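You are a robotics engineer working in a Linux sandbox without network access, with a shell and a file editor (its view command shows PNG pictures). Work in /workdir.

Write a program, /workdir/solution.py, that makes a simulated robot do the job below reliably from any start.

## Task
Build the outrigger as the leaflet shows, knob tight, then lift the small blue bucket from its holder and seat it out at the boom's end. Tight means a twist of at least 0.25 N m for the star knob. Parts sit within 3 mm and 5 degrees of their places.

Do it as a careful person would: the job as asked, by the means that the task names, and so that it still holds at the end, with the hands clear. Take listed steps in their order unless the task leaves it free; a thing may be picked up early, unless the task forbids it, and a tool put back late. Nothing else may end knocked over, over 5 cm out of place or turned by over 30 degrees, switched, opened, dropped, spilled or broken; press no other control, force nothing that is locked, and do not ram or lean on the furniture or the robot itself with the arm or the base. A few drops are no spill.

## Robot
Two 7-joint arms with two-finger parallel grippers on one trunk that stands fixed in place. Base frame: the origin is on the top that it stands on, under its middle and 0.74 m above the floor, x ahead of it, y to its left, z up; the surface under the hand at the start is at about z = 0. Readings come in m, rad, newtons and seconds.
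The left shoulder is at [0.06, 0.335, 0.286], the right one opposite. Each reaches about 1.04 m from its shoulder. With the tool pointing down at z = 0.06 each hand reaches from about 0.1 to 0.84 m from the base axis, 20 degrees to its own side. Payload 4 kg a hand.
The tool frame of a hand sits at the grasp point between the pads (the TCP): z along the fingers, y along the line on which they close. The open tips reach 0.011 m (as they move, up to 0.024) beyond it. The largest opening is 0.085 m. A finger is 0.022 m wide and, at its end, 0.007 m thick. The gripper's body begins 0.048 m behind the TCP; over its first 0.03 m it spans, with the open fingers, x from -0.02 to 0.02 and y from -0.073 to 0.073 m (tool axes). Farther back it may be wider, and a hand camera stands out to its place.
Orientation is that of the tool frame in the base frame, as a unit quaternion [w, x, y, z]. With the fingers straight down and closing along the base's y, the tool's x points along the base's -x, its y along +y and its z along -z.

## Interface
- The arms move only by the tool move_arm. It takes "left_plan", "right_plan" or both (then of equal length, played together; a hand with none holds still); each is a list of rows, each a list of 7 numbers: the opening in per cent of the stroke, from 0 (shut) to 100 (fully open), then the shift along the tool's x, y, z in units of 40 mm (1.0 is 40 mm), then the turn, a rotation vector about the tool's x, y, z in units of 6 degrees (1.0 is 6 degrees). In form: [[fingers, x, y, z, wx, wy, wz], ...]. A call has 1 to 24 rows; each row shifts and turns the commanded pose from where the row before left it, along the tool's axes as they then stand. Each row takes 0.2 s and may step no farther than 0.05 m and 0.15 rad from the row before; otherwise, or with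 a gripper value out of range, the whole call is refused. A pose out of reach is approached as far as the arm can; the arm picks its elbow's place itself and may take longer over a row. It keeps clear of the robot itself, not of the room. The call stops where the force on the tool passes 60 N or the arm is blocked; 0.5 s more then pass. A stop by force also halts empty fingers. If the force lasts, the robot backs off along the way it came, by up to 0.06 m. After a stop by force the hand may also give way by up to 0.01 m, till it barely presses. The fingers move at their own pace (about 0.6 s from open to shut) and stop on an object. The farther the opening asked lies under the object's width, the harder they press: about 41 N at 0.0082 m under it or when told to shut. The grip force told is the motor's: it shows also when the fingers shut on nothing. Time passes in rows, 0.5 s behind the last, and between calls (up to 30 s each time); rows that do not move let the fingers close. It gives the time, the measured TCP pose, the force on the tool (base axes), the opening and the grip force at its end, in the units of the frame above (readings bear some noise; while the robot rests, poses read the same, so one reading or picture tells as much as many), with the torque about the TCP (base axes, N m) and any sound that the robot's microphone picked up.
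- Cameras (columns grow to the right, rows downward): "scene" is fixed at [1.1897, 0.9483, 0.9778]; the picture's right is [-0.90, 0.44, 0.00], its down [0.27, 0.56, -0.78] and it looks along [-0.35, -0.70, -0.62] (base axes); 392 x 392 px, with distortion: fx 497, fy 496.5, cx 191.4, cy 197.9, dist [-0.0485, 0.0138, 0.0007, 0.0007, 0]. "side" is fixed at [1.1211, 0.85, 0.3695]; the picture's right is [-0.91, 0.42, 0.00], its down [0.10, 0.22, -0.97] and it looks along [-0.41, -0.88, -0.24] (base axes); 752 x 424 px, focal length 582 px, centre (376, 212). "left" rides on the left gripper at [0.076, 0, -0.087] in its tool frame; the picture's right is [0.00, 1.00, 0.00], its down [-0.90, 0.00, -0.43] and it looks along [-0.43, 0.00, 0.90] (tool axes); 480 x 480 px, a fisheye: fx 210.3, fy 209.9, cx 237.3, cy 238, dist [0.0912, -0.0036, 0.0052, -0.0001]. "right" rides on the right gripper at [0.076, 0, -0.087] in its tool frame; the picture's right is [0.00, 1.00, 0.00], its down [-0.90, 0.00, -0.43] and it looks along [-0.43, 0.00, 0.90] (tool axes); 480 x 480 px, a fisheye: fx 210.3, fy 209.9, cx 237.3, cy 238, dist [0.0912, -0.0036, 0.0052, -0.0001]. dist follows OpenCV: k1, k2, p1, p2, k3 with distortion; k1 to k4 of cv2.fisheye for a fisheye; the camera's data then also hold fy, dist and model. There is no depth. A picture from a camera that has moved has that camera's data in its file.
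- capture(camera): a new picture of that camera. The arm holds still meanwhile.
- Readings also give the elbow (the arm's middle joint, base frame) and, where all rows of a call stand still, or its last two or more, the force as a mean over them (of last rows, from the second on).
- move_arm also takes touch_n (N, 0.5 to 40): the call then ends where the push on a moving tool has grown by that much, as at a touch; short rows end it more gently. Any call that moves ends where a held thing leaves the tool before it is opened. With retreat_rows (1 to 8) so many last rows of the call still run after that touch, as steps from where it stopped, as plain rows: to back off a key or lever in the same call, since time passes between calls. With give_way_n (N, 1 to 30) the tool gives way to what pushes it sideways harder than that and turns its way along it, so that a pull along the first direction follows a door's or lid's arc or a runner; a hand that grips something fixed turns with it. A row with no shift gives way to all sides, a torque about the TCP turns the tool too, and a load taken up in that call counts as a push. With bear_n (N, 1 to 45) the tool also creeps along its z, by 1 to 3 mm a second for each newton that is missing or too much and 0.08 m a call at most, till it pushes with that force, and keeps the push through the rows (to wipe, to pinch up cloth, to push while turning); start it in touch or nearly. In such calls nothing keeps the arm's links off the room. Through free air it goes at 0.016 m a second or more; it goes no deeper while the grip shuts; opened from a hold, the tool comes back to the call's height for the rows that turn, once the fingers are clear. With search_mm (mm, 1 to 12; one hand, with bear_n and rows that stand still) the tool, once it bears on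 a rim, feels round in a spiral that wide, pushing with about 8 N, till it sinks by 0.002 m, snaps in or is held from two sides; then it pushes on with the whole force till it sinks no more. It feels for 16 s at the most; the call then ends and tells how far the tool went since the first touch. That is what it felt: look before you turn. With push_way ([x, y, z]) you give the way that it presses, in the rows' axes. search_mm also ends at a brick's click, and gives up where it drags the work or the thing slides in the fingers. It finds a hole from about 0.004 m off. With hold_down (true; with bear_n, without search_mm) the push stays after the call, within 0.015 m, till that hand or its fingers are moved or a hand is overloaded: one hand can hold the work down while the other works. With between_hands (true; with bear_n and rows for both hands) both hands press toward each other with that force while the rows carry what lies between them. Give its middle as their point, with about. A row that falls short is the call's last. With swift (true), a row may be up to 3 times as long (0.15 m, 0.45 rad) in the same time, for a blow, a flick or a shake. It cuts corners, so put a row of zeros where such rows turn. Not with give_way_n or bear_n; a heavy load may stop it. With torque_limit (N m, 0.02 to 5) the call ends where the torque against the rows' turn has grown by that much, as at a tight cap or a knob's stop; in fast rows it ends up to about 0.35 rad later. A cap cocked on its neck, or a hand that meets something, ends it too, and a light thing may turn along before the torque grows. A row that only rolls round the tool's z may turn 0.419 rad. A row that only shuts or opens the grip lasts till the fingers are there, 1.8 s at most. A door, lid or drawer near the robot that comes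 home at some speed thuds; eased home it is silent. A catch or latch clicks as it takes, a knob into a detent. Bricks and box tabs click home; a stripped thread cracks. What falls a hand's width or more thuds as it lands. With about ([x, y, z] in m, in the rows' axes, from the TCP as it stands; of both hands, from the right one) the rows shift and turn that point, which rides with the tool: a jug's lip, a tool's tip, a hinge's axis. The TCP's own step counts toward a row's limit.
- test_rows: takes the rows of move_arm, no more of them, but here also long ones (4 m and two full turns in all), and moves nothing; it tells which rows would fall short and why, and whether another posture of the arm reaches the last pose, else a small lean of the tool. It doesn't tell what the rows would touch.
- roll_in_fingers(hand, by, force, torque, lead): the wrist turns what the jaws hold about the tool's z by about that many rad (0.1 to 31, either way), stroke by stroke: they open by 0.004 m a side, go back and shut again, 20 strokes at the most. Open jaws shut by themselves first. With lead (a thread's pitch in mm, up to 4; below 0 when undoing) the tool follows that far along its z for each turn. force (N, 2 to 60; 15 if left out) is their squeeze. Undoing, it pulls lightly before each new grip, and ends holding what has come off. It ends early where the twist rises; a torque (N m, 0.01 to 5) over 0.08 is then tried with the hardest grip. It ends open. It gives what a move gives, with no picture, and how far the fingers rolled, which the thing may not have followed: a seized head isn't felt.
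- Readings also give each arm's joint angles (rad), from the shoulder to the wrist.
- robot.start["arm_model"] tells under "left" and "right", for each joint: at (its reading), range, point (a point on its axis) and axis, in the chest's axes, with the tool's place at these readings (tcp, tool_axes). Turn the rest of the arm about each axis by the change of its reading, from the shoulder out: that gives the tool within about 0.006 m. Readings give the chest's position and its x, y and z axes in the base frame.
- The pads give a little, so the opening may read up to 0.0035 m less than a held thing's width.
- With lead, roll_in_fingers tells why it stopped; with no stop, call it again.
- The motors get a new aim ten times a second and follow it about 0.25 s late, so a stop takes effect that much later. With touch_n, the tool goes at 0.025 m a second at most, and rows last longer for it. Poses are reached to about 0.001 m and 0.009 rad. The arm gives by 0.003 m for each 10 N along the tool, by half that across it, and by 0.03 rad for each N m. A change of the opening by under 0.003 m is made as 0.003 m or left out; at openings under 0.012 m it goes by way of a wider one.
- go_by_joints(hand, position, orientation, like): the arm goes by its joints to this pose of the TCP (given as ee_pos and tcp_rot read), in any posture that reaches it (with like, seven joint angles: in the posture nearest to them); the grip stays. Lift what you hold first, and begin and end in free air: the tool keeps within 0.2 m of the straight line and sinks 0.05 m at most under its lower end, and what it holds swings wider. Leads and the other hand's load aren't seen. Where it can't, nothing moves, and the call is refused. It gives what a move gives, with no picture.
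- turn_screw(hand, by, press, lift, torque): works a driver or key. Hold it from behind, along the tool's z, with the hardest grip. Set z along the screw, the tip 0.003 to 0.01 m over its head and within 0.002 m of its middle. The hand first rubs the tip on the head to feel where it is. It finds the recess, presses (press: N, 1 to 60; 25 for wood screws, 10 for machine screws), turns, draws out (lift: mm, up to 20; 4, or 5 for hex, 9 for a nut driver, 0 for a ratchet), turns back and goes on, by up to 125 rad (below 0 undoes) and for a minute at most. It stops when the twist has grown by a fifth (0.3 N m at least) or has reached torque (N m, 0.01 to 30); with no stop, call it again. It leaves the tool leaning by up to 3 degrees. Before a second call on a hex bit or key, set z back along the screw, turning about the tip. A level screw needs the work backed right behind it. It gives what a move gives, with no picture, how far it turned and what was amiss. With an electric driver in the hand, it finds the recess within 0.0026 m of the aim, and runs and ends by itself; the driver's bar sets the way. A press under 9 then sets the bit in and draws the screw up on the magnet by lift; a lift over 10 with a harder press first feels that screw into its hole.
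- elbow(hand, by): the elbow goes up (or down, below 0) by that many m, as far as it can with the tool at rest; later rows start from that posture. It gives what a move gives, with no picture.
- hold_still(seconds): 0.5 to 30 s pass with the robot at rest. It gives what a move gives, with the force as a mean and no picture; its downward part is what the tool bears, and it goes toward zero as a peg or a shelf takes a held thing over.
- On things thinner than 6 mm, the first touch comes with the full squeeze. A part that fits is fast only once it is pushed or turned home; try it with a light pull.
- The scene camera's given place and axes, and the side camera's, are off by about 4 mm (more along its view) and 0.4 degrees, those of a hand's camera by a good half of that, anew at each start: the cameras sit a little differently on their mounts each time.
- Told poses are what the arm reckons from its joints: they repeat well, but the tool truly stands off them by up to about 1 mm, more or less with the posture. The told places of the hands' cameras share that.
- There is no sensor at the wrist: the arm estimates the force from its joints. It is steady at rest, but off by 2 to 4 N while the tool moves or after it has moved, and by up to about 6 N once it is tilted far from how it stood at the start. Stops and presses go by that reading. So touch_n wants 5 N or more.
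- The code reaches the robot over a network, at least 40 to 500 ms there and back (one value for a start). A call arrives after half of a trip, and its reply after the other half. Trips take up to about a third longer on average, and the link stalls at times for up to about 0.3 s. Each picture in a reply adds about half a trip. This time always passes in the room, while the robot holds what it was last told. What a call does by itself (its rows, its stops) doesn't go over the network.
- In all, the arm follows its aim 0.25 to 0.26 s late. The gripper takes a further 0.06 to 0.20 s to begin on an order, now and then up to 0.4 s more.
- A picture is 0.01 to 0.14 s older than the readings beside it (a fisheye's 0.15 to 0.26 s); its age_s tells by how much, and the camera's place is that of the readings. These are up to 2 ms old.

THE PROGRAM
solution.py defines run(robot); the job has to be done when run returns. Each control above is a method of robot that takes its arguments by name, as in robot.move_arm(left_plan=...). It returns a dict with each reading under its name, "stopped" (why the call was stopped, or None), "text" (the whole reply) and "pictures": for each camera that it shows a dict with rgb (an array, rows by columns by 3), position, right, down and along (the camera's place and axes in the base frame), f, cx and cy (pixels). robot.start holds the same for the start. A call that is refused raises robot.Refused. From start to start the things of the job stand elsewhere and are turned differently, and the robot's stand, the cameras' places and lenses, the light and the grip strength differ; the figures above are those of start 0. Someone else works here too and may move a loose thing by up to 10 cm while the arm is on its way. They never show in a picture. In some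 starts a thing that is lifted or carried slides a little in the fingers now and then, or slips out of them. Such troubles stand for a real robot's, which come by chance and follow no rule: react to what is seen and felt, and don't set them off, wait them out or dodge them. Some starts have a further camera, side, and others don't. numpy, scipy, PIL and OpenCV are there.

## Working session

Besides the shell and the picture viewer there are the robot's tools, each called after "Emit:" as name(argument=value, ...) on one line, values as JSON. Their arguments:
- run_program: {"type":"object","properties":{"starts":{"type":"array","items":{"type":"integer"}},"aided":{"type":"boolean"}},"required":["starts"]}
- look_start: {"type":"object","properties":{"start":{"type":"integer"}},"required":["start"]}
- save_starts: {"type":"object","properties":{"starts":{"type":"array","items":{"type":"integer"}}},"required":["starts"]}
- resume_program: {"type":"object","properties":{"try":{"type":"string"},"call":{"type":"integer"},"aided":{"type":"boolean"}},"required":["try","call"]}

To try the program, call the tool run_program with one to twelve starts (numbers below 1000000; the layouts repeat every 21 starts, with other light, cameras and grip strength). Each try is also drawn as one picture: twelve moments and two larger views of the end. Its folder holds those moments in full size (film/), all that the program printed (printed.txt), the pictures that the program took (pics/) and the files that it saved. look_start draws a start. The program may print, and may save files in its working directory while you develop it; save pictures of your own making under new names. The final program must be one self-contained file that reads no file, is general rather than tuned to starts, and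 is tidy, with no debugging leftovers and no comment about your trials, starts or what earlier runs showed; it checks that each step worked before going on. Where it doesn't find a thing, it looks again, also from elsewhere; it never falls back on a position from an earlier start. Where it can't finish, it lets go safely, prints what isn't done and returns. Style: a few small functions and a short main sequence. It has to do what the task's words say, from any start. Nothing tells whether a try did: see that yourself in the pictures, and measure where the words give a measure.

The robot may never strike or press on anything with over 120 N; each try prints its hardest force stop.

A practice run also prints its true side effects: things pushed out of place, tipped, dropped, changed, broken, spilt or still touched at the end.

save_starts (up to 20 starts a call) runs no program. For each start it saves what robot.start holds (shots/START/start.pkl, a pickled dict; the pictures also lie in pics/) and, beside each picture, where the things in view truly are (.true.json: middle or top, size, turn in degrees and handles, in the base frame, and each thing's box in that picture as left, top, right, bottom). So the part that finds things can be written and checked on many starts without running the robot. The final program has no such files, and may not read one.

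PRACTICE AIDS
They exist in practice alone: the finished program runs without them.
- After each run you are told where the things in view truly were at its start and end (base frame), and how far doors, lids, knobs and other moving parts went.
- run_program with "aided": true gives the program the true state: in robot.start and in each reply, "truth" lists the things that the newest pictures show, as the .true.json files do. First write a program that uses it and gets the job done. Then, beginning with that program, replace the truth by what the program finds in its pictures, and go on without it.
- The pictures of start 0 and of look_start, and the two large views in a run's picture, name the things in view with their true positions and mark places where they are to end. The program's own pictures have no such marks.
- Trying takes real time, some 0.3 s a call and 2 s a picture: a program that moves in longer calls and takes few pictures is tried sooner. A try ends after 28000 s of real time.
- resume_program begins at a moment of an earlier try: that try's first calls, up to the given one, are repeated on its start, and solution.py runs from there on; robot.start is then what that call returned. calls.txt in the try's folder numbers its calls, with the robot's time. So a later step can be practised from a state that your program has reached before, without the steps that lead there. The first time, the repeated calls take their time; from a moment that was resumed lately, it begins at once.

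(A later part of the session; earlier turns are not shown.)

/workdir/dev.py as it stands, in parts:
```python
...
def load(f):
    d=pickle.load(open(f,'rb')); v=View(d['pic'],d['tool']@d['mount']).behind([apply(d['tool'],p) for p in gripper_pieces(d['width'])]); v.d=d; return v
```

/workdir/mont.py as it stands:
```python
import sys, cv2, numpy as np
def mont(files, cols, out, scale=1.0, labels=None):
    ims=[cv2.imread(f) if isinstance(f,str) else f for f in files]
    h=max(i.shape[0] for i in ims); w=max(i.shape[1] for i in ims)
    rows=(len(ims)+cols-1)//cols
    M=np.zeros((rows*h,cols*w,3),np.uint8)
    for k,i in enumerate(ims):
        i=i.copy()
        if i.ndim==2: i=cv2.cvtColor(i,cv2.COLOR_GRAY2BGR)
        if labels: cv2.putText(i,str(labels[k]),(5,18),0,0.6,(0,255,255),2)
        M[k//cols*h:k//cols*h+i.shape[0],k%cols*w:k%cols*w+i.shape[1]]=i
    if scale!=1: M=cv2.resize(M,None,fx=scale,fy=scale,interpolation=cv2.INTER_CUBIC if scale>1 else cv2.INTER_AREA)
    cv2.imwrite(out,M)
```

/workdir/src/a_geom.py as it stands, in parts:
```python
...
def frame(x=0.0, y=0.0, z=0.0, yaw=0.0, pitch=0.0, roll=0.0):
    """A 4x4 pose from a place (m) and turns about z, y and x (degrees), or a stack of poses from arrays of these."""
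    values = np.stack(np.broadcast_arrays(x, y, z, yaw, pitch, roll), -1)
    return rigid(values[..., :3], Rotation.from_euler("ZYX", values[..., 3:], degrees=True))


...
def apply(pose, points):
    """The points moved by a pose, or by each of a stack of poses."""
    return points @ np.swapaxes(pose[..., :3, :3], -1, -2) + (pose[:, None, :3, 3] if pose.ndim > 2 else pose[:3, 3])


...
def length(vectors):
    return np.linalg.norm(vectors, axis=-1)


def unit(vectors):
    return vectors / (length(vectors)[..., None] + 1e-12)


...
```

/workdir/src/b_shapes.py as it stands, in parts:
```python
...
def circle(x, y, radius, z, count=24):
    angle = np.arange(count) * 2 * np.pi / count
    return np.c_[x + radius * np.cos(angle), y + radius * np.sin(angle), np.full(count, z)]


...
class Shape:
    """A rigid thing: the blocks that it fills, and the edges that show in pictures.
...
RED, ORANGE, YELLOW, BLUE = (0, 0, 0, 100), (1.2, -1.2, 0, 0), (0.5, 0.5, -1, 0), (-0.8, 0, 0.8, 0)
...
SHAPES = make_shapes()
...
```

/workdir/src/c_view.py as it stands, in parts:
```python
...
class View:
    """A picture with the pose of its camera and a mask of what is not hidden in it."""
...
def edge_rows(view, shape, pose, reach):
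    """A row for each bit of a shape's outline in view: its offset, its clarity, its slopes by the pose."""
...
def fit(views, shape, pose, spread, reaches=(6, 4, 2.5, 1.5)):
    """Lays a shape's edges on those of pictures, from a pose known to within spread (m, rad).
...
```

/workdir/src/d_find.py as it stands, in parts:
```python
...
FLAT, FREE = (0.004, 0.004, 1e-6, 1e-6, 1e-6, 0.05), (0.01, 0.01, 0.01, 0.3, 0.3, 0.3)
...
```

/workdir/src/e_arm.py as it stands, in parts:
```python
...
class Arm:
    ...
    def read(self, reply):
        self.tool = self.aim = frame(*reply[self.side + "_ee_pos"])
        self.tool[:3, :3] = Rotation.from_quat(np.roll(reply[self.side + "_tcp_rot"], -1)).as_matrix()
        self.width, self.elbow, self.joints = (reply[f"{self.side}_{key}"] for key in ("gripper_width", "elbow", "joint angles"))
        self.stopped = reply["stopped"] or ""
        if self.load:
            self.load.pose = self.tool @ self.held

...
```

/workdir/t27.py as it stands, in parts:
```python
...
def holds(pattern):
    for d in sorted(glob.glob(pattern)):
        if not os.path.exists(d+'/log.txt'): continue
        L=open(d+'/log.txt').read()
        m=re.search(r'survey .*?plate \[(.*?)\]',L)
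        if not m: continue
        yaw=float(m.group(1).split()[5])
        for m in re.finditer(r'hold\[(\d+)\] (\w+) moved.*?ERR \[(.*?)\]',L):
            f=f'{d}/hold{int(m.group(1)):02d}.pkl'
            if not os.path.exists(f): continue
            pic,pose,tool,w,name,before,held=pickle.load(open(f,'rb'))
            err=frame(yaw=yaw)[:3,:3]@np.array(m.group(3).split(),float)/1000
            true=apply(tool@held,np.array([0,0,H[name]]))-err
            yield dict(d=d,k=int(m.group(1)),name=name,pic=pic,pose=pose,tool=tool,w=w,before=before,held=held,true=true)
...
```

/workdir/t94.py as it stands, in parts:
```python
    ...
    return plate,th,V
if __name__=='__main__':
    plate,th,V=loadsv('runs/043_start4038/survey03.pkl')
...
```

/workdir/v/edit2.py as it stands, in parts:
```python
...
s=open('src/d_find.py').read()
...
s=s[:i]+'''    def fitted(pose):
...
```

View /workdir/v/m.png

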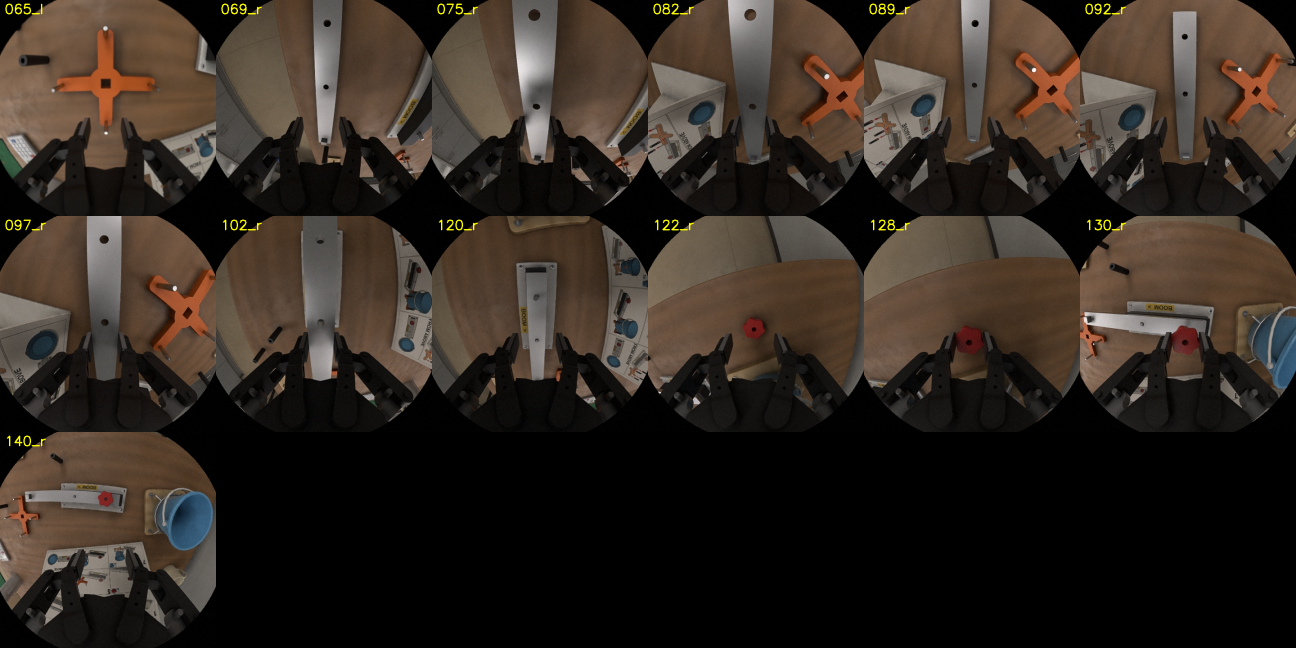

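Emit:
run_program(starts=[3024,3025,3026,3027,3028,3029,3030,3031,3032,3033,3034,3035])

```text
start 3024: the program ran to its end; ended at 677 s after 226 calls; force stops 0; side effects: none; picture: runs/045_start3024/film.png
truly, at the start (base frame, m): riser block middle [0.528, -0.121, 0.016], turned 89.0 degrees; boom middle [0.755, -0.159, 0.013], turned 93.0 degrees; carrier cross middle [0.529, 0.314, 0.024], turned -159.0 degrees; small bucket middle [0.596, -0.473, 0.082], turned 93.0 degrees; guide sleeve middle [0.854, -0.022, 0.029], turned -43.0 degrees; guide sleeve middle [0.843, 0.149, 0.029], turned -10.0 degrees; guide sleeve middle [0.691, 0.119, 0.029], turned -63.0 degrees; guide sleeve middle [0.708, 0.253, 0.029], turned -96.0 degrees; star knob middle [0.773, -0.427, 0.009], turned -78.0 degrees; outrigger leaflet middle [0.356, -0.217, 0.133], turned 99.0 degrees; calculator middle [0.31, 0.35, 0.01], turned 104.0 degrees; small bucket handle middle [0.65, -0.47, 0.109], turned to -25.0 degrees (shut -25.0, open 205.0)
truly, at the end (base frame, m): riser block middle [0.605, -0.219, 0.028], turned 90.0 degrees; boom middle [0.605, -0.15, 0.056], turned 90.0 degrees; carrier cross middle [0.605, -0.015, 0.08], turned 90.0 degrees; small bucket middle [0.607, -0.016, 0.138], turned 90.0 degrees; guide sleeve middle [0.679, -0.015, 0.099], turned -34.0 degrees; guide sleeve middle [0.605, -0.089, 0.099], turned -42.0 degrees; guide sleeve middle [0.605, 0.059, 0.099], turned -73.0 degrees; guide sleeve middle [0.531, -0.016, 0.099], turned -125.0 degrees; star knob middle [0.605, -0.265, 0.065], turned -101.0 degrees; small bucket handle middle [0.661, -0.016, 0.165], turned to -25.0 degrees (shut -25.0, open 205.0); outrigger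 leaflet middle [0.356, -0.217, 0.133], turned 99.0 degrees; calculator middle [0.31, 0.35, 0.01], turned 104.0 degrees; peg strip middle [0.78, 0.16, 0.013], turned 90.0 degrees
truly, parts that move: small bucket handle turns from -25 (shut) to 205 (open) degrees: -25 at the start, -25 to -25 on the way, -25 at the end; light switch rocker turns from -7 (shut) to 7 (open) degrees: 7 at the start, 7 to 7 on the way, 7 at the end
Looking again: the held thing left the tool.
Looking again: the left arm fell short.
The outrigger is built, the knob is tight and the bucket is seated.

start 3025: the program ran to its end; ended at 691 s after 207 calls; force stops 0; side effects: none; picture: runs/045_start3025/film.png
truly, at the start (base frame, m): riser block middle [0.632, -0.06, 0.016], turned 128.0 degrees; boom middle [0.661, 0.068, 0.013], turned 133.0 degrees; carrier cross middle [0.284, 0.168, 0.024], turned -170.0 degrees; small bucket middle [0.652, -0.339, 0.082], turned 98.0 degrees; guide sleeve middle [0.415, -0.09, 0.029], turned -68.0 degrees; guide sleeve middle [0.49, -0.075, 0.041], turned 132.0 degrees; guide sleeve middle [0.106, 0.236, 0.029], turned -6.0 degrees; guide sleeve middle [0.532, 0.261, 0.029], turned 147.0 degrees; star knob middle [0.821, -0.14, 0.009], turned -116.0 degrees; outrigger leaflet middle [0.295, -0.201, 0.133], turned 136.0 degrees; small bucket handle middle [0.705, -0.331, 0.109], turned to -25.0 degrees (shut -25.0, open 205.0); small bucket holder middle [0.652, -0.339, 0.03], turned 98.0 degrees; peg strip middle [0.368, 0.311, 0.013], turned 135.0 degrees
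truly, at the end (base frame, m): riser block middle [0.512, -0.081, 0.028], turned 135.0 degrees; boom middle [0.463, -0.033, 0.056], turned 135.0 degrees; carrier cross middle [0.368, 0.063, 0.08], turned 136.0 degrees; small bucket middle [0.369, 0.064, 0.138], turned 134.0 degrees; guide sleeve middle [0.315, 0.114, 0.099], turned -61.0 degrees; guide sleeve middle [0.42, 0.115, 0.099], turned 58.0 degrees; guide sleeve middle [0.316, 0.01, 0.099], turned -173.0 degrees; guide sleeve middle [0.421, 0.011, 0.099], turned 110.0 degrees; star knob middle [0.544, -0.113, 0.065], turned -152.0 degrees; small bucket handle middle [0.408, 0.101, 0.165], turned to -25.0 degrees (shut -25.0, open 205.0); outrigger leaflet middle [0.295, -0.201, 0.133], turned 136.0 degrees; peg strip middle [0.368, 0.311, 0.013], turned 135.0 degrees
truly, parts that move: small bucket handle turns from -25 (shut) to 205 (open) degrees: -25 at the start, -25 to -25 on the way, -25 at the end; light switch rocker turns from -7 (shut) to 7 (open) degrees: 7 at the start, 7 to 7 on the way, 7 at the end
The outrigger is built, the knob is tight and the bucket is seated.

start 3026: the program ran to its end; ended at 937 s after 312 calls; force stops 0; side effects: none; picture: runs/045_start3026/film.png
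truly, at the start (base frame, m): riser block middle [0.527, 0.1, 0.016], turned 137.0 degrees; boom middle [0.632, 0.121, 0.013], turned 134.0 degrees; carrier cross middle [0.173, 0.174, 0.024], turned 124.0 degrees; small bucket middle [0.734, -0.201, 0.082], turned 132.0 degrees; guide sleeve middle [0.307, 0.373, 0.039], turned -77.0 degrees; guide sleeve middle [0.467, 0.251, 0.029], turned -11.0 degrees; guide sleeve middle [0.424, 0.05, 0.029], turned -127.0 degrees; guide sleeve middle [0.27, 0.085, 0.029], turned -41.0 degrees; star knob middle [0.833, -0.105, 0.009], turned -83.0 degrees; peg strip middle [0.344, 0.336, 0.013], turned 125.0 degrees; outrigger leaflet middle [0.331, -0.301, 0.133], turned 120.0 degrees
truly, at the end (base frame, m): riser block middle [0.513, -0.081, 0.028], turned 135.0 degrees; boom middle [0.463, -0.031, 0.056], turned 135.0 degrees; carrier cross middle [0.368, 0.064, 0.08], turned 45.0 degrees; small bucket middle [0.369, 0.065, 0.138], turned 134.0 degrees; guide sleeve middle [0.315, 0.012, 0.099], turned -143.0 degrees; guide sleeve middle [0.316, 0.116, 0.099], turned -36.0 degrees; guide sleeve middle [0.42, 0.012, 0.099], turned -131.0 degrees; guide sleeve middle [0.42, 0.116, 0.099], turned -46.0 degrees; star knob middle [0.544, -0.113, 0.065], turned 166.0 degrees; small bucket handle middle [0.408, 0.103, 0.165], turned to -25.0 degrees (shut -25.0, open 205.0); outrigger leaflet middle [0.331, -0.301, 0.133], turned 120.0 degrees; peg strip middle [0.344, 0.336, 0.013], turned 125.0 degrees
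truly, parts that move: small bucket handle turns from -25 (shut) to 205 (open) degrees: -25 at the start, -25 to -25 on the way, -25 at the end; light switch rocker turns from -7 (shut) to 7 (open) degrees: 7 at the start, 7 to 7 on the way, 7 at the end
Looking again: there is no clear way for the left arm.
Looking again: the held thing left the tool.
The outrigger is built, the knob is tight and the bucket is seated.

start 3027: the program ran to its end; ended at 775 s after 273 calls; force stops 0; side effects: none; picture: runs/045_start3027/film.png
truly, at the start (base frame, m): riser block middle [0.697, -0.186, 0.016], turned 89.0 degrees; boom middle [0.805, -0.271, 0.013], turned -90.0 degrees; carrier cross middle [0.53, 0.248, 0.024], turned 109.0 degrees; small bucket middle [0.557, -0.474, 0.082], turned 87.0 degrees; guide sleeve middle [0.753, -0.27, 0.029], turned 175.0 degrees; guide sleeve middle [0.763, 0.174, 0.039], turned -42.0 degrees; guide sleeve middle [0.705, 0.296, 0.029], turned -45.0 degrees; guide sleeve middle [0.603, 0.081, 0.029], turned -117.0 degrees; star knob middle [0.787, -0.514, 0.009], turned 133.0 degrees; outrigger leaflet middle [0.34, -0.253, 0.133], turned 88.0 degrees; small bucket handle middle [0.611, -0.477, 0.109], turned to -25.0 degrees (shut -25.0, open 205.0); small bucket holder middle [0.557, -0.474, 0.03], turned 87.0 degrees; calculator middle [0.31, 0.35, 0.01], turned 104.0 degrees
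truly, at the end (base frame, m): riser block middle [0.605, -0.221, 0.028], turned 90.0 degrees; boom middle [0.605, -0.15, 0.056], turned 90.0 degrees; carrier cross middle [0.605, -0.015, 0.08], turned 90.0 degrees; small bucket middle [0.604, -0.016, 0.138], turned 95.0 degrees; guide sleeve middle [0.605, -0.089, 0.099], turned -175.0 degrees; guide sleeve middle [0.679, -0.015, 0.099], turned -63.0 degrees; guide sleeve middle [0.606, 0.059, 0.099], turned -75.0 degrees; guide sleeve middle [0.531, -0.014, 0.099], turned -137.0 degrees; star knob middle [0.605, -0.265, 0.065], turned 132.0 degrees; small bucket handle middle [0.659, -0.012, 0.165], turned to -25.0 degrees (shut -25.0, open 205.0); calculator middle [0.31, 0.35, 0.01], turned 104.0 degrees; peg strip middle [0.773, 0.102, 0.013], turned 115.0 degrees; outrigger leaflet middle [0.34, -0.253, 0.133], turned 88.0 degrees
truly, parts that move: small bucket handle turns from -25 (shut) to 205 (open) degrees: -25 at the start, -25 to -25 on the way, -25 at the end; light switch rocker turns from -7 (shut) to 7 (open) degrees: 7 at the start, 7 to 7 on the way, 7 at the end
Looking again: the bucket lies askew in the fingers.
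Looking again: the held thing left the tool.
The outrigger is built, the knob is tight and the bucket is seated.

start 3028: the program ran to its end; ended at 770 s after 230 calls; force stops 0; side effects: none; picture: runs/045_start3028/film.png
truly, at the start (base frame, m): riser block middle [0.348, 0.034, 0.016], turned 18.0 degrees; boom middle [0.64, 0.058, 0.013], turned -37.0 degrees; carrier cross middle [0.164, 0.17, 0.024], turned -58.0 degrees; small bucket middle [0.652, -0.293, 0.082], turned 135.0 degrees; guide sleeve middle [0.487, 0.17, 0.029], turned 169.0 degrees; guide sleeve middle [0.438, 0.339, 0.029], turned -80.0 degrees; guide sleeve middle [0.518, 0.199, 0.029], turned 95.0 degrees; guide sleeve middle [0.318, 0.216, 0.029], turned -23.0 degrees; star knob middle [0.668, -0.09, 0.009], turned -169.0 degrees; outrigger leaflet middle [0.271, -0.229, 0.133], turned 128.0 degrees; peg strip middle [0.368, 0.311, 0.013], turned 135.0 degrees; small bucket handle middle [0.69, -0.255, 0.109], turned to -25.0 degrees (shut -25.0, open 205.0); small bucket holder middle [0.652, -0.293, 0.03], turned 135.0 degrees
truly, at the end (base frame, m): riser block middle [0.512, -0.081, 0.028], turned 135.0 degrees; boom middle [0.463, -0.031, 0.056], turned 135.0 degrees; carrier cross middle [0.367, 0.064, 0.08], turned -136.0 degrees; small bucket middle [0.367, 0.065, 0.138], turned 133.0 degrees; guide sleeve middle [0.314, 0.012, 0.099], turned 117.0 degrees; guide sleeve middle [0.421, 0.116, 0.099], turned -115.0 degrees; guide sleeve middle [0.316, 0.117, 0.099], turned 39.0 degrees; guide sleeve middle [0.419, 0.011, 0.099], turned -39.0 degrees; star knob middle [0.544, -0.113, 0.065], turned 158.0 degrees; small bucket handle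 middle [0.407, 0.102, 0.165], turned to -25.0 degrees (shut -25.0, open 205.0); outrigger leaflet middle [0.271, -0.229, 0.133], turned 128.0 degrees; peg strip middle [0.368, 0.311, 0.013], turned 135.0 degrees
truly, parts that move: small bucket handle turns from -25 (shut) to 205 (open) degrees: -25 at the start, -25 to -25 on the way, -25 at the end; light switch rocker turns from -7 (shut) to 7 (open) degrees: 7 at the start, 7 to 7 on the way, 7 at the end
Looking again: the riser is not where it was.
The outrigger is built, the knob is tight and the bucket is seated.

start 3029: the program ran to its end; ended at 612 s after 187 calls; force stops 0; side effects: none; picture: runs/045_start3029/film.png
truly, at the start (base frame, m): riser block middle [0.485, -0.046, 0.016], turned 93.0 degrees; boom middle [0.501, -0.333, 0.013], turned 48.0 degrees; carrier cross middle [0.672, 0.118, 0.024], turned 125.0 degrees; small bucket middle [0.217, -0.436, 0.082], turned 31.0 degrees; guide sleeve middle [0.436, -0.231, 0.029], turned 49.0 degrees; guide sleeve middle [0.866, 0.047, 0.029], turned 149.0 degrees; guide sleeve middle [0.622, -0.3, 0.029], turned -180.0 degrees; guide sleeve middle [0.522, -0.207, 0.029], turned 27.0 degrees; star knob middle [0.371, -0.493, 0.009], turned -27.0 degrees; small bucket handle middle [0.245, -0.482, 0.109], turned to -25.0 degrees (shut -25.0, open 205.0); outrigger leaflet middle [0.236, -0.009, 0.133], turned 46.0 degrees; small bucket holder middle [0.217, -0.436, 0.03], turned 31.0 degrees
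truly, at the end (base frame, m): riser block middle [0.344, -0.23, 0.028], turned 45.0 degrees; boom middle [0.393, -0.18, 0.056], turned 45.0 degrees; carrier cross middle [0.488, -0.084, 0.08], turned 135.0 degrees; small bucket middle [0.488, -0.083, 0.138], turned 46.0 degrees; guide sleeve middle [0.54, -0.031, 0.099], turned 75.0 degrees; guide sleeve middle [0.541, -0.136, 0.099], turned 127.0 degrees; guide sleeve middle [0.435, -0.032, 0.099], turned -145.0 degrees; guide sleeve middle [0.436, -0.137, 0.099], turned 40.0 degrees; star knob middle [0.311, -0.262, 0.065], turned -8.0 degrees; small bucket handle middle [0.527, -0.121, 0.165], turned to -25.0 degrees (shut -25.0, open 205.0); outrigger leaflet middle [0.236, -0.009, 0.133], turned 46.0 degrees; light switch rocker middle [-0.024, -0.661, 0.453], turned to 7.0 degrees (shut -7.0, open 7.0); peg strip middle [0.735, -0.085, 0.013], turned 45.0 degrees; small bucket holder middle [0.217, -0.436, 0.03], turned 31.0 degrees
truly, parts that move: small bucket handle turns from -25 (shut) to 205 (open) degrees: -25 at the start, -25 to -25 on the way, -25 at the end; light switch rocker turns from -7 (shut) to 7 (open) degrees: 7 at the start, 7 to 7 on the way, 7 at the end
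The outrigger is built, the knob is tight and the bucket is seated.

start 3030: the program ran to its end; ended at 898 s after 312 calls; force stops 0; side effects: none; picture: runs/045_start3030/film.png
truly, at the start (base frame, m): riser block middle [0.732, -0.142, 0.016], turned 71.0 degrees; boom middle [0.817, -0.232, 0.013], turned 91.0 degrees; carrier cross middle [0.601, 0.186, 0.024], turned 51.0 degrees; small bucket middle [0.677, -0.428, 0.082], turned 92.0 degrees; guide sleeve middle [0.676, -0.262, 0.008], turned 63.0 degrees; guide sleeve middle [0.548, -0.037, 0.029], turned -43.0 degrees; guide sleeve middle [0.762, 0.26, 0.039], turned -37.0 degrees; guide sleeve middle [0.727, 0.349, 0.029], turned 134.0 degrees; star knob middle [0.834, -0.527, 0.009], turned 153.0 degrees; outrigger leaflet middle [0.408, -0.222, 0.133], turned 89.0 degrees; calculator middle [0.31, 0.35, 0.01], turned 104.0 degrees; peg strip middle [0.771, 0.167, 0.013], turned 84.0 degrees
truly, at the end (base frame, m): riser block middle [0.606, -0.219, 0.028], turned 90.0 degrees; boom middle [0.605, -0.149, 0.056], turned 90.0 degrees; carrier cross middle [0.605, -0.014, 0.08], turned 91.0 degrees; small bucket middle [0.606, -0.015, 0.138], turned 90.0 degrees; guide sleeve middle [0.679, -0.014, 0.099], turned 12.0 degrees; guide sleeve middle [0.531, -0.015, 0.099], turned -51.0 degrees; guide sleeve middle [0.606, -0.088, 0.099], turned -67.0 degrees; guide sleeve middle [0.604, 0.06, 0.099], turned 104.0 degrees; star knob middle [0.605, -0.265, 0.065], turned 137.0 degrees; small bucket handle middle [0.66, -0.015, 0.165], turned to -25.0 degrees (shut -25.0, open 205.0); outrigger leaflet middle [0.408, -0.22, 0.133], turned 89.0 degrees; peg strip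 middle [0.771, 0.167, 0.013], turned 84.0 degrees; light switch rocker middle [0.65, -0.785, 0.453], turned to 7.0 degrees (shut -7.0, open 7.0)
truly, parts that move: small bucket handle turns from -25 (shut) to 205 (open) degrees: -25 at the start, -25 to -25 on the way, -25 at the end; light switch rocker turns from -7 (shut) to 7 (open) degrees: 7 at the start, 7 to 7 on the way, 7 at the end
Looking again: the right arm fell short.
Looking again: the bucket is not on its seat.
The outrigger is built, the knob is tight and the bucket is seated.

start 3031: the program ran to its end; ended at 668 s after 224 calls; force stops 0; side effects: none; picture: runs/045_start3031/film.png
truly, at the start (base frame, m): riser block middle [0.711, -0.28, 0.016], turned 80.0 degrees; boom middle [0.783, -0.136, 0.013], turned 90.0 degrees; carrier cross middle [0.585, 0.184, 0.024], turned 150.0 degrees; small bucket middle [0.622, -0.496, 0.082], turned 97.0 degrees; guide sleeve middle [0.551, -0.042, 0.029], turned 111.0 degrees; guide sleeve middle [0.713, -0.039, 0.029], turned -97.0 degrees; guide sleeve middle [0.591, 0.01, 0.029], turned 29.0 degrees; guide sleeve middle [0.511, -0.098, 0.029], turned 165.0 degrees; star knob middle [0.76, -0.455, 0.009], turned -86.0 degrees; outrigger leaflet middle [0.339, -0.24, 0.133], turned 82.0 degrees; small bucket handle middle [0.676, -0.489, 0.109], turned to -25.0 degrees (shut -25.0, open 205.0); small bucket holder middle [0.622, -0.496, 0.03], turned 97.0 degrees; calculator middle [0.31, 0.35, 0.01], turned 104.0 degrees; mug middle [0.31, -0.66, 0.048], turned -70.0 degrees
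truly, at the end (base frame, m): riser block middle [0.605, -0.219, 0.028], turned 90.0 degrees; boom middle [0.605, -0.149, 0.056], turned 90.0 degrees; carrier cross middle [0.606, -0.015, 0.08], turned -180.0 degrees; small bucket middle [0.608, -0.015, 0.138], turned 89.0 degrees; guide sleeve middle [0.606, -0.089, 0.099], turned 101.0 degrees; guide sleeve middle [0.68, -0.014, 0.099], turned -37.0 degrees; guide sleeve middle [0.605, 0.06, 0.099], turned 48.0 degrees; guide sleeve middle [0.532, -0.015, 0.099], turned 173.0 degrees; star knob middle [0.605, -0.265, 0.065], turned -111.0 degrees; small bucket handle middle [0.662, -0.016, 0.165], turned to -25.0 degrees (shut -25.0, open 205.0); outrigger leaflet middle [0.339, -0.24, 0.133], turned 82.0 degrees; peg strip middle [0.78, 0.16, 0.013], turned 90.0 degrees
truly, parts that move: small bucket handle turns from -25 (shut) to 205 (open) degrees: -25 at the start, -25 to -25 on the way, -25 at the end; light switch rocker turns from -7 (shut) to 7 (open) degrees: 7 at the start, 7 to 7 on the way, 7 at the end
The outrigger is built, the knob is tight and the bucket is seated.

start 3032: the program ran to its end; ended at 554 s after 189 calls; force stops 0; side effects: none; picture: runs/045_start3032/film.png
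truly, at the start (base frame, m): riser block middle [0.415, -0.557, 0.016], turned 104.0 degrees; boom middle [0.386, -0.791, 0.013], turned 42.0 degrees; carrier cross middle [0.545, -0.412, 0.024], turned -44.0 degrees; small bucket middle [0.036, -0.793, 0.082], turned 30.0 degrees; guide sleeve middle [0.292, -0.641, 0.041], turned 92.0 degrees; guide sleeve middle [0.754, -0.406, 0.029], turned 135.0 degrees; guide sleeve middle [0.645, -0.32, 0.029], turned -129.0 degrees; guide sleeve middle [0.798, -0.458, 0.029], turned 68.0 degrees; star knob middle [0.239, -0.802, 0.009], turned -37.0 degrees; outrigger leaflet middle [0.178, -0.458, 0.133], turned 44.0 degrees; calculator middle [0.467, -0.042, 0.01], turned 59.0 degrees; peg strip middle [0.665, -0.509, 0.013], turned 45.0 degrees
truly, at the end (base frame, m): riser block middle [0.273, -0.655, 0.028], turned 45.0 degrees; boom middle [0.322, -0.604, 0.056], turned 45.0 degrees; carrier cross middle [0.417, -0.508, 0.08], turned -45.0 degrees; small bucket middle [0.418, -0.509, 0.138], turned 44.0 degrees; guide sleeve middle [0.365, -0.457, 0.099], turned -173.0 degrees; guide sleeve middle [0.365, -0.562, 0.099], turned 109.0 degrees; guide sleeve middle [0.469, -0.455, 0.099], turned -144.0 degrees; guide sleeve middle [0.471, -0.56, 0.099], turned 52.0 degrees; star knob middle [0.241, -0.686, 0.065], turned -67.0 degrees; small bucket handle middle [0.456, -0.548, 0.165], turned to -25.0 degrees (shut -25.0, open 205.0); outrigger leaflet middle [0.178, -0.458, 0.133], turned 44.0 degrees; peg strip middle [0.665, -0.509, 0.013], turned 45.0 degrees; calculator middle [0.467, -0.042, 0.01], turned 59.0 degrees
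truly, parts that move: small bucket handle turns from -25 (shut) to 205 (open) degrees: -25 at the start, -25 to -25 on the way, -25 at the end; light switch rocker turns from -7 (shut) to 7 (open) degrees: 7 at the start, 7 to 7 on the way, 7 at the end
The outrigger is built, the knob is tight and the bucket is seated.

start 3033: the program ran to its end; ended at 869 s after 284 calls; force stops 0; side effects: none; picture: runs/045_start3033/film.png
truly, at the start (base frame, m): riser block middle [0.571, 0.011, 0.016], turned 148.0 degrees; boom middle [0.64, 0.081, 0.013], turned 140.0 degrees; carrier cross middle [0.239, 0.12, 0.024], turned -34.0 degrees; small bucket middle [0.694, -0.275, 0.082], turned 132.0 degrees; guide sleeve middle [0.464, -0.014, 0.041], turned -16.0 degrees; guide sleeve middle [0.389, 0.094, 0.029], turned 121.0 degrees; guide sleeve middle [0.397, 0.356, 0.029], turned -157.0 degrees; guide sleeve middle [0.495, 0.212, 0.029], turned 142.0 degrees; star knob middle [0.767, -0.133, 0.009], turned 107.0 degrees; outrigger leaflet middle [0.326, -0.27, 0.133], turned 136.0 degrees; peg strip middle [0.368, 0.311, 0.013], turned 135.0 degrees
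truly, at the end (base frame, m): riser block middle [0.513, -0.082, 0.028], turned 135.0 degrees; boom middle [0.463, -0.032, 0.056], turned 135.0 degrees; carrier cross middle [0.368, 0.063, 0.08], turned -45.0 degrees; small bucket middle [0.37, 0.065, 0.138], turned 135.0 degrees; guide sleeve middle [0.421, 0.115, 0.099], turned -18.0 degrees; guide sleeve middle [0.315, 0.011, 0.099], turned 93.0 degrees; guide sleeve middle [0.42, 0.011, 0.099], turned 159.0 degrees; guide sleeve middle [0.316, 0.116, 0.099], turned 126.0 degrees; star knob middle [0.544, -0.113, 0.065], turned 71.0 degrees; small bucket handle middle [0.408, 0.103, 0.165], turned to -25.0 degrees (shut -25.0, open 205.0); outrigger leaflet middle [0.326, -0.27, 0.133], turned 136.0 degrees; peg strip middle [0.368, 0.311, 0.013], turned 135.0 degrees
truly, parts that move: small bucket handle turns from -25 (shut) to 205 (open) degrees: -25 at the start, -25 to -25 on the way, -25 at the end
Looking again: the boom is not where it was.
Looking again: the bucket is not in the fingers.
The outrigger is built, the knob is tight and the bucket is seated.

start 3034: the program ran to its end; ended at 661 s after 199 calls; force stops 0; side effects: none; picture: runs/045_start3034/film.png
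truly, at the start (base frame, m): riser block middle [0.242, -0.289, 0.016], turned 0.0 degrees; boom middle [0.389, -0.401, 0.013], turned -3.0 degrees; carrier cross middle [0.718, -0.185, 0.024], turned 88.0 degrees; small bucket middle [0.005, -0.163, 0.082], turned -7.0 degrees; guide sleeve middle [0.379, -0.283, 0.029], turned 172.0 degrees; guide sleeve middle [0.54, -0.191, 0.029], turned -33.0 degrees; guide sleeve middle [0.535, -0.147, 0.029], turned -40.0 degrees; guide sleeve middle [0.527, -0.274, 0.029], turned 131.0 degrees; star knob middle [0.17, -0.392, 0.009], turned 106.0 degrees; outrigger leaflet middle [0.29, 0.065, 0.133], turned -2.0 degrees; peg strip middle [0.66, -0.38, 0.013], turned 0.0 degrees; calculator middle [0.85, 0.09, 0.01], turned 14.0 degrees
truly, at the end (base frame, m): riser block middle [0.281, -0.206, 0.028], turned 0.0 degrees; boom middle [0.35, -0.205, 0.056], turned 0.0 degrees; carrier cross middle [0.485, -0.205, 0.08], turned -180.0 degrees; small bucket middle [0.484, -0.205, 0.138], turned 1.0 degrees; guide sleeve middle [0.559, -0.205, 0.099], turned -179.0 degrees; guide sleeve middle [0.484, -0.131, 0.099], turned 21.0 degrees; guide sleeve middle [0.485, -0.28, 0.099], turned -22.0 degrees; guide sleeve middle [0.411, -0.206, 0.099], turned 159.0 degrees; star knob middle [0.235, -0.205, 0.065], turned 144.0 degrees; small bucket handle middle [0.485, -0.26, 0.165], turned to -25.0 degrees (shut -25.0, open 205.0); outrigger leaflet middle [0.29, 0.065, 0.133], turned -2.0 degrees; peg strip middle [0.66, -0.38, 0.013], turned 0.0 degrees
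truly, parts that move: small bucket handle turns from -25 (shut) to 205 (open) degrees: -25 at the start, -25 to -25 on the way, -25 at the end; light switch rocker turns from -7 (shut) to 7 (open) degrees: 7 at the start, 7 to 7 on the way, 7 at the end
The outrigger is built, the knob is tight and the bucket is seated.

start 3035: the program ran to its end; ended at 647 s after 203 calls; force stops 0; side effects: none; picture: runs/045_start3035/film.png
truly, at the start (base frame, m): riser block middle [0.597, -0.015, 0.016], turned 142.0 degrees; boom middle [0.65, 0.03, 0.013], turned 133.0 degrees; carrier cross middle [0.153, 0.177, 0.024], turned -72.0 degrees; small bucket middle [0.694, -0.273, 0.082], turned 153.0 degrees; guide sleeve middle [0.372, 0.047, 0.029], turned -164.0 degrees; guide sleeve middle [0.256, 0.345, 0.029], turned -46.0 degrees; guide sleeve middle [0.48, 0.078, 0.029], turned 2.0 degrees; guide sleeve middle [0.49, 0.155, 0.029], turned 102.0 degrees; star knob middle [0.808, -0.141, 0.009], turned -111.0 degrees; outrigger leaflet middle [0.315, -0.277, 0.133], turned 140.0 degrees; small bucket handle middle [0.719, -0.224, 0.109], turned to -25.0 degrees (shut -25.0, open 205.0); peg strip middle [0.368, 0.311, 0.013], turned 135.0 degrees; small bucket holder middle [0.694, -0.273, 0.03], turned 153.0 degrees
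truly, at the end (base frame, m): riser block middle [0.513, -0.081, 0.028], turned 135.0 degrees; boom middle [0.463, -0.032, 0.056], turned 135.0 degrees; carrier cross middle [0.367, 0.064, 0.08], turned -136.0 degrees; small bucket middle [0.368, 0.064, 0.138], turned 134.0 degrees; guide sleeve middle [0.316, 0.117, 0.099], turned -170.0 degrees; guide sleeve middle [0.314, 0.013, 0.099], turned -102.0 degrees; guide sleeve middle [0.421, 0.115, 0.099], turned -3.0 degrees; guide sleeve middle [0.419, 0.011, 0.099], turned 96.0 degrees; star knob middle [0.544, -0.113, 0.065], turned -143.0 degrees; small bucket handle middle [0.407, 0.101, 0.165], turned to -25.0 degrees (shut -25.0, open 205.0); outrigger leaflet middle [0.315, -0.277, 0.133], turned 140.0 degrees; peg strip middle [0.368, 0.311, 0.013], turned 135.0 degrees
truly, parts that move: small bucket handle turns from -25 (shut) to 205 (open) degrees: -25 at the start, -25 to -25 on the way, -25 at the end; light switch rocker turns from -7 (shut) to 7 (open) degrees: 7 at the start, 7 to 7 on the way, 7 at the end
The outrigger is built, the knob is tight and the bucket is seated.
```

```bash
cd /workdir && cat > t98.py <<'E'
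import glob,re,sys,numpy as np
np.set_printoptions(precision=1,suppress=True,floatmode='fixed')
A=lambda s:np.array(s.split(),float)
R=[]
for f in sorted(sum([glob.glob(f'runs/{r}*/log.txt') for r in sys.argv[1:]],[])):
    cross=hold=seen=None; hand=chand=None; done=False
    for l in open(f):
        m=re.match(r'plan_step (\w+) (\w+) cost \S+ pick \[(.*?)\] place \[(.*?)\]',l)
        if m and m[1]=='cross': chand=m[2][0]
        if m and m[1]=='bucket': hand=m[2][0]; place=A(m[4]); seen=None
        m=re.match(r'refit\[\d+\] (\w+) share (\S+) moved \[(.*?)\] at \[(.*?)\] ERR \[(.*?)\]',l)
        if m and m[1]=='cross' and not done: cross=A(m[4])[:2],A(m[5])[:2]
        if m and m[1]=='cross' and hand: seen=float(m[2]),A(m[4])[:2]
        if '=== cross DONE' in l: done=True
        if m and m[1]=='bucket' and hand and hold is not None and abs(A(m[4])[2]-70)<.2 and A(m[4])[0]>190:
            at,e=A(m[4])[:2],A(m[5])[:2]; ct=cross[0]-cross[1]
            seat=seen[1] if seen and seen[0]>.45 else cross[0]
            off=at-e-ct
            if np.hypot(*off)<9:
                print(f[5:18].replace('_start',':'),chand,hand,'off',off,'= seat',seat-ct,'(cross',cross[1],'sh',seen and seen[0],') - hold',hold[:2],'+ rest',off-(seat-ct)+hold[:2],'| seen',at-seat,'err',e)
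                R.append(np.r_[off,seat-ct,hold[:2],off-(seat-ct)+hold[:2],at-seat-off,cross[1],seat-ct-hold[:2],e])
            break
        m=re.match(r'hold\[\d+\] bucket.*ERR \[(.*?)\]',l)
        if m: hold=A(m[1])
R=np.array(R); print('off, seat, hold, rest, seen-off, cross, seat-hold, err');print(R.mean(0)); print(R.std(0))
E
python3 t98.py 038 040 041 043 | sed 's/  */ /g; s/\[ /[/g'
```

```text
038:1011 l r off [1.0 -1.0] = seat [-0.7 -0.3] (cross [-0.4 -0.4] sh 0.79 ) - hold [-1.1 0.5] + rest [0.6 -0.2] | seen [-0.7 0.0] err [-2.4 0.7]
038:1014 l r off [-1.0 -1.0] = seat [-0.5 -0.4] (cross [-0.4 0.3] sh 0.55 ) - hold [-0.2 0.7] + rest [-0.7 0.1] | seen [-0.9 0.0] err [-0.4 0.6]
038:1015 l r off [0.1 1.0] = seat [0.1 -0.8] (cross [0.4 -0.1] sh 0.73 ) - hold [-0.2 -0.4] + rest [-0.2 1.4] | seen [-1.1 2.4] err [-1.1 0.6]
038:1025 l r off [1.0 -0.1] = seat [0.6 -0.3] (cross [0.1 -0.1] sh 0.77 ) - hold [0.5 -0.1] + rest [0.9 0.1] | seen [-0.9 0.3] err [-1.3 0.1]
038:1026 l r off [1.0 -0.1] = seat [0.4 -0.2] (cross [0.2 0.5] sh 0.56 ) - hold [0.0 0.4] + rest [0.6 0.5] | seen [-0.4 0.4] err [-1.0 0.3]
038:1028 l r off [0.0 0.9] = seat [1.9 0.1] (cross [0.1 0.3] sh 0.74 ) - hold [1.6 0.6] + rest [-0.3 1.4] | seen [-1.6 2.1] err [0.3 1.3]
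038:2023 l r off [-1.0 -2.0] = seat [-0.5 -0.7] (cross [-0.6 0.0] sh 0.66 ) - hold [0.1 0.6] + rest [-0.4 -0.7] | seen [-1.3 -0.4] err [-0.8 0.9]
038:2031 r l off [-0.1 -0.0] = seat [0.0 0.3] (cross [-0.5 -0.1] sh 0.83 ) - hold [0.1 -0.3] + rest [0.0 -0.6] | seen [0.8 1.5] err [0.9 1.8]
038:2036 l r off [-0.9 -1.0] = seat [0.7 0.3] (cross [1.0 0.9] sh 0.79 ) - hold [0.5 0.7] + rest [-1.1 -0.6] | seen [-1.2 -0.5] err [0.4 0.8]
038:2057 l r off [-1.0 -1.1] = seat [-0.3 -0.3] (cross [-0.1 -0.2] sh 0.67 ) - hold [0.1 0.4] + rest [-0.6 -0.4] | seen [-1.1 -0.8] err [-0.4 -0.0]
038:2061 l r off [0.9 -0.9] = seat [0.5 0.2] (cross [0.3 -0.4] sh 0.7 ) - hold [0.5 -0.1] + rest [0.9 -1.2] | seen [-0.1 -0.1] err [-0.5 1.0]
040:1021 l r off [0.1 -0.0] = seat [1.5 -0.1] (cross [-0.3 0.2] sh 0.75 ) - hold [0.8 0.8] + rest [-0.6 0.9] | seen [-0.2 1.2] err [1.2 1.1]
040:4000 r r off [-1.1 -1.0] = seat [-0.2 0.1] (cross [-0.3 0.1] sh 0.83 ) - hold [0.6 0.6] + rest [-0.3 -0.5] | seen [-0.3 -0.2] err [0.6 0.9]
040:4002 r r off [1.4 -1.4] = seat [2.0 -0.6] (cross [1.3 -0.2] sh 0.62 ) - hold [0.8 -0.2] + rest [0.2 -1.0] | seen [0.1 -0.1] err [0.7 0.7]
040:4003 l r off [0.0 1.0] = seat [0.2 1.0] (cross [-0.2 0.7] sh 0.84 ) - hold [0.1 0.5] + rest [-0.1 0.5] | seen [0.4 0.9] err [0.6 0.9]
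040:4004 r r off [-0.7 -0.7] = seat [1.1 -0.2] (cross [0.1 0.1] sh 0.71 ) - hold [0.6 0.3] + rest [-1.2 -0.2] | seen [-1.8 0.3] err [-0.0 0.8]
040:4007 l r off [-0.1 -1.1] = seat [1.2 -0.4] (cross [1.0 0.1] sh 0.75 ) - hold [0.7 0.7] + rest [-0.6 0.0] | seen [-1.6 0.5] err [-0.3 1.2]
040:4008 l r off [-0.1 -1.1] = seat [0.8 0.6] (cross [0.8 0.6] sh 0.81 ) - hold [0.6 0.5] + rest [-0.3 -1.2] | seen [-1.0 -1.3] err [-0.1 0.4]
040:4010 l r off [0.0 0.9] = seat [0.5 0.6] (cross [0.2 0.3] sh 0.69 ) - hold [-0.1 0.0] + rest [-0.6 0.3] | seen [-1.6 0.6] err [-1.1 0.3]
041:4005 r l off [1.0 0.0] = seat [1.2 0.0] (cross [1.1 -1.0] sh 0.82 ) - hold [0.4 0.1] + rest [0.2 0.1] | seen [0.7 0.9] err [0.9 0.9]
041:4006 r r off [0.7 0.7] = seat [0.9 0.2] (cross [0.1 0.3] sh 0.65 ) - hold [0.2 -0.2] + rest [0.0 0.3] | seen [-1.0 1.0] err [-0.8 0.5]
041:4009 r r off [0.6 -2.0] = seat [1.5 -0.4] (cross [0.9 -0.0] sh 0.55 ) - hold [0.4 0.8] + rest [-0.5 -0.8] | seen [-1.1 -1.0] err [-0.2 0.6]
041:4011 l r off [1.1 -0.0] = seat [1.3 -0.4] (cross [-0.1 -0.1] sh 0.72 ) - hold [1.3 -0.2] + rest [1.1 0.2] | seen [1.0 0.8] err [1.2 0.4]
041:4012 r r off [0.7 -0.7] = seat [0.4 -0.6] (cross [0.3 -0.3] sh 0.75 ) - hold [0.1 -0.7] + rest [0.4 -0.8] | seen [1.1 0.3] err [0.8 0.4]
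041:4014 l r off [0.0 1.0] = seat [0.4 0.5] (cross [0.4 0.5] sh 0.0 ) - hold [-0.3 0.0] + rest [-0.7 0.5] | seen [-0.1 0.3] err [0.3 -0.2]
041:4017 l r off [-0.9 0.0] = seat [1.0 0.9] (cross [-0.2 0.3] sh 0.75 ) - hold [0.9 0.8] + rest [-1.0 -0.1] | seen [-0.3 0.1] err [1.6 1.0]
041:4020 r r off [0.0 -1.3] = seat [-0.1 -0.7] (cross [0.4 -0.5] sh 0.7 ) - hold [-0.1 0.5] + rest [-0.0 -0.1] | seen [-0.5 0.2] err [-0.6 0.8]
041:4023 r r off [0.0 0.1] = seat [0.5 0.3] (cross [0.5 0.3] sh 0.0 ) - hold [0.6 0.2] + rest [0.1 0.0] | seen [-0.3 -0.1] err [0.2 0.1]
041:4032 l r off [-0.1 -1.0] = seat [0.6 -0.1] (cross [-1.0 0.3] sh 0.62 ) - hold [1.0 0.5] + rest [0.3 -0.4] | seen [0.0 -1.0] err [0.7 -0.1]
041:4033 r r off [0.7 -0.6] = seat [0.7 -0.3] (cross [0.5 0.4] sh 0.62 ) - hold [0.6 0.2] + rest [0.6 -0.1] | seen [-0.2 0.9] err [-0.2 1.2]
041:4034 r r off [-0.7 -0.8] = seat [-0.2 -1.0] (cross [0.0 -0.5] sh 0.71 ) - hold [-0.4 -0.1] + rest [-0.9 0.1] | seen [-1.1 0.5] err [-0.6 0.3]
043:3005 r r off [-0.0 -0.1] = seat [-0.4 0.4] (cross [-0.3 0.3] sh 0.6 ) - hold [-0.6 -0.1] + rest [-0.2 -0.6] | seen [-0.7 0.8] err [-1.1 1.3]
043:4035 l r off [-1.9 1.9] = seat [0.3 0.2] (cross [0.6 -0.4] sh 0.71 ) - hold [0.5 1.5] + rest [-1.7 3.2] | seen [-3.1 2.8] err [-0.9 1.1]
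043:4036 r r off [2.1 2.0] = seat [-0.2 0.5] (cross [0.8 0.0] sh 0.82 ) - hold [-0.1 0.8] + rest [2.2 2.3] | seen [2.4 2.9] err [0.1 1.4]
043:4037 l l off [-2.9 4.3] = seat [-0.6 1.5] (cross [0.3 1.3] sh 0.76 ) - hold [0.1 0.5] + rest [-2.2 3.3] | seen [-1.8 3.6] err [0.5 0.8]
043:4038 l r off [-3.0 -1.0] = seat [-0.7 -0.9] (cross [0.3 0.4] sh 0.64 ) - hold [0.5 -0.1] + rest [-1.8 -0.2] | seen [-1.9 0.5] err [0.4 0.6]
043:4039 l r off [-1.0 -1.0] = seat [-1.1 -0.7] (cross [-0.2 0.4] sh 0.78 ) - hold [0.3 0.2] + rest [0.4 -0.1] | seen [-0.6 -0.3] err [-0.7 0.0]
043:4040 r r off [-0.7 -0.7] = seat [0.3 0.7] (cross [0.4 0.5] sh 0.77 ) - hold [0.6 0.9] + rest [-0.4 -0.5] | seen [-1.4 0.5] err [-0.4 1.9]
043:4041 r r off [0.7 -0.8] = seat [-0.4 -0.7] (cross [-0.7 -0.2] sh 0.68 ) - hold [-0.7 -0.3] + rest [0.4 -0.4] | seen [-0.4 0.4] err [-1.5 0.5]
043:4042 r r off [0.0 -1.0] = seat [0.9 -0.8] (cross [0.7 -0.1] sh 0.72 ) - hold [0.5 0.1] + rest [-0.4 -0.1] | seen [-0.3 0.2] err [0.6 0.4]
043:4043 r r off [1.3 -1.4] = seat [1.6 -1.5] (cross [0.6 -1.7] sh 0.79 ) - hold [0.5 -0.6] + rest [0.2 -0.5] | seen [-0.1 -1.0] err [0.2 -1.1]
043:4044 r r off [-0.1 -1.4] = seat [0.3 0.2] (cross [0.1 0.0] sh 0.81 ) - hold [-0.1 -0.1] + rest [-0.5 -1.7] | seen [-1.6 -0.2] err [-1.2 1.4]
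043:4045 l r off [0.0 1.0] = seat [-0.7 0.5] (cross [0.4 0.4] sh 0.83 ) - hold [-0.4 -0.4] + rest [0.3 0.1] | seen [0.7 1.2] err [-0.0 0.7]
off, seat, hold, rest, seen-off, cross, seat-hold, err
[-0.1 -0.3 0.4 -0.1 0.3 0.2 -0.2 0.1 -0.5 0.8 0.2 0.1 0.1 -0.3
 -0.1 0.7]
[1.0 1.2 0.8 0.6 0.5 0.5 0.8 1.0 0.9 0.6 0.5 0.5 0.5 0.6 0.8 0.5]
```

```bash
cd /workdir && cat > t99.py <<'E'
from dev import *
import re
A=lambda s:np.array(s.split(),float)
def data():
    D=[]
    for f in sorted(sum([glob.glob(f'runs/{r}*/log.txt') for r in ('038','040','041','043')],[])):
        d=os.path.dirname(f); txt=open(f).read(); m=re.search(r'plate \[(.*?)\]',txt)
        if not m: continue
        yaw=A(m[1])[5]; n=collections.Counter()
        for m in re.finditer(r'refit\[(\d+)\] bucket share (\S+) moved \[(.*?)\] at \[(.*?)\] ERR \[(.*?)\]',txt):
            at,e=A(m[4]),A(m[5])
            if np.abs(e).max()>4 or float(m[2])<.7 or not os.path.exists(f'{d}/fit{int(m[1]):02d}.pkl'): continue
            pic,T,clear,_,before,after=pickle.load(open(f'{d}/fit{int(m[1]):02d}.pkl','rb'))
            v=View(pic,T); v.clear=np.float32(clear); e[2]=0
            true=frame(*-apply(frame(yaw=yaw),e/1000))@after
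            h=T[2,3]-true[2,3]-.135; off=length((T-true)[:2,3])
            kind=('seat' if at[2]>60 else 'hold')+('near' if h<.16 else 'far')
            if n[kind]<1: D.append((kind,v,true,d))
            n[kind]+=1
    return D
def rim(r,z1,z0): return Shape(SHAPES['bucket'].solids,[((circle(0,0,r,z1,96),circle(0,0,r,z0,96)),BLUE)])
if __name__=='__main__':
    D=data(); print(collections.Counter(k for k,*_ in D))
    for prm in [(.079,.135,.131),(.0785,.135,.131),(.078,.135,.131),(.079,.134,.131),(.079,.136,.131),(.079,.135,.133),(.079,.135,.129),(.0785,.136,.132),(.078,.136,.131)]:
        s=rim(*prm); R=collections.defaultdict(list)
        for k,v,true,d in D:
            p,sh=fit([v],s,true,FLAT); u=unit((true-v.pose)[:2,3]); e=(p-true)[:2,3]*1000
            rows=edge_rows(v,s,p,1.5); ok=rows[:,1]>.1
            R[k].append((e@u,e@[-u[1],u[0]],sh,np.median(rows[ok,0]),np.median(abs(rows[ok,0]-np.median(rows[ok,0])))))
        print(prm,' '.join(f'{k} {np.mean(r,0)} sd{np.std(r,0)[:2]}' for k,r in sorted(R.items())))
E
python3 t99.py | sed 's/  */ /g'
```

```text
Counter({'holdnear': 45, 'seatnear': 44, 'seatfar': 3})
(0.079, 0.135, 0.131) holdnear [-0.88 0.12 0.91 0.26 0.19] sd[0.76 0.55] seatfar [ 0.63 -0.14 1. 0.38 0.12] sd[0.21 0.52] seatnear [-0.87 0.09 0.92 0.29 0.18] sd[0.66 0.52]
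(0.0785, 0.135, 0.131) holdnear [-1.12 0.11 0.9 0.71 0.18] sd[0.76 0.55] seatfar [ 0.6 -0.15 1. 0.78 0.11] sd[0.22 0.52] seatnear [-1.09 0.08 0.91 0.74 0.17] sd[0.65 0.51]
(0.078, 0.135, 0.131) holdnear [-1.36 0.09 0.86 1.16 0.16] sd[0.77 0.53] seatfar [ 0.55 -0.14 1. 1.17 0.12] sd[0.23 0.53] seatnear [-1.33 0.07 0.88 1.19 0.15] sd[0.65 0.5 ]
(0.079, 0.134, 0.131) holdnear [-0.36 0.1 0.91 0.81 0.18] sd[0.75 0.55] seatfar [ 0.65 -0.15 1. 0.62 0.11] sd[0.21 0.54] seatnear [-0.36 0.08 0.91 0.82 0.17] sd[0.65 0.51]
(0.079, 0.136, 0.131) holdnear [-1.38 0.15 0.91 -0.3 0.21] sd[0.76 0.56] seatfar [ 0.63 -0.15 1. 0.13 0.12] sd[0.22 0.55] seatnear [-1.36 0.1 0.91 -0.24 0.19] sd[0.65 0.53]
(0.079, 0.135, 0.133) holdnear [-1.04 0.11 0.92 0.27 0.22] sd[0.76 0.54] seatfar [ 0.63 -0.14 1. 0.38 0.12] sd[0.21 0.52] seatnear [-0.98 0.08 0.9 0.31 0.2 ] sd[0.66 0.5 ]
(0.079, 0.135, 0.129) holdnear [-0.73 0.13 0.88 0.24 0.19] sd[0.75 0.56] seatfar [ 0.63 -0.14 1. 0.38 0.12] sd[0.21 0.52] seatnear [-0.74 0.1 0.9 0.27 0.18] sd[0.66 0.52]
(0.0785, 0.136, 0.132) holdnear [-1.7 0.12 0.92 0.16 0.2 ] sd[0.77 0.55] seatfar [ 0.6 -0.15 1. 0.53 0.11] sd[0.23 0.53] seatnear [-1.66 0.08 0.92 0.22 0.19] sd[0.65 0.51]
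(0.078, 0.136, 0.131) holdnear [-1.87 0.12 0.89 0.6 0.18] sd[0.77 0.55] seatfar [ 0.54 -0.15 0.99 0.91 0.13] sd[0.23 0.53] seatnear [-1.82 0.08 0.9 0.66 0.17] sd[0.66 0.51]
```

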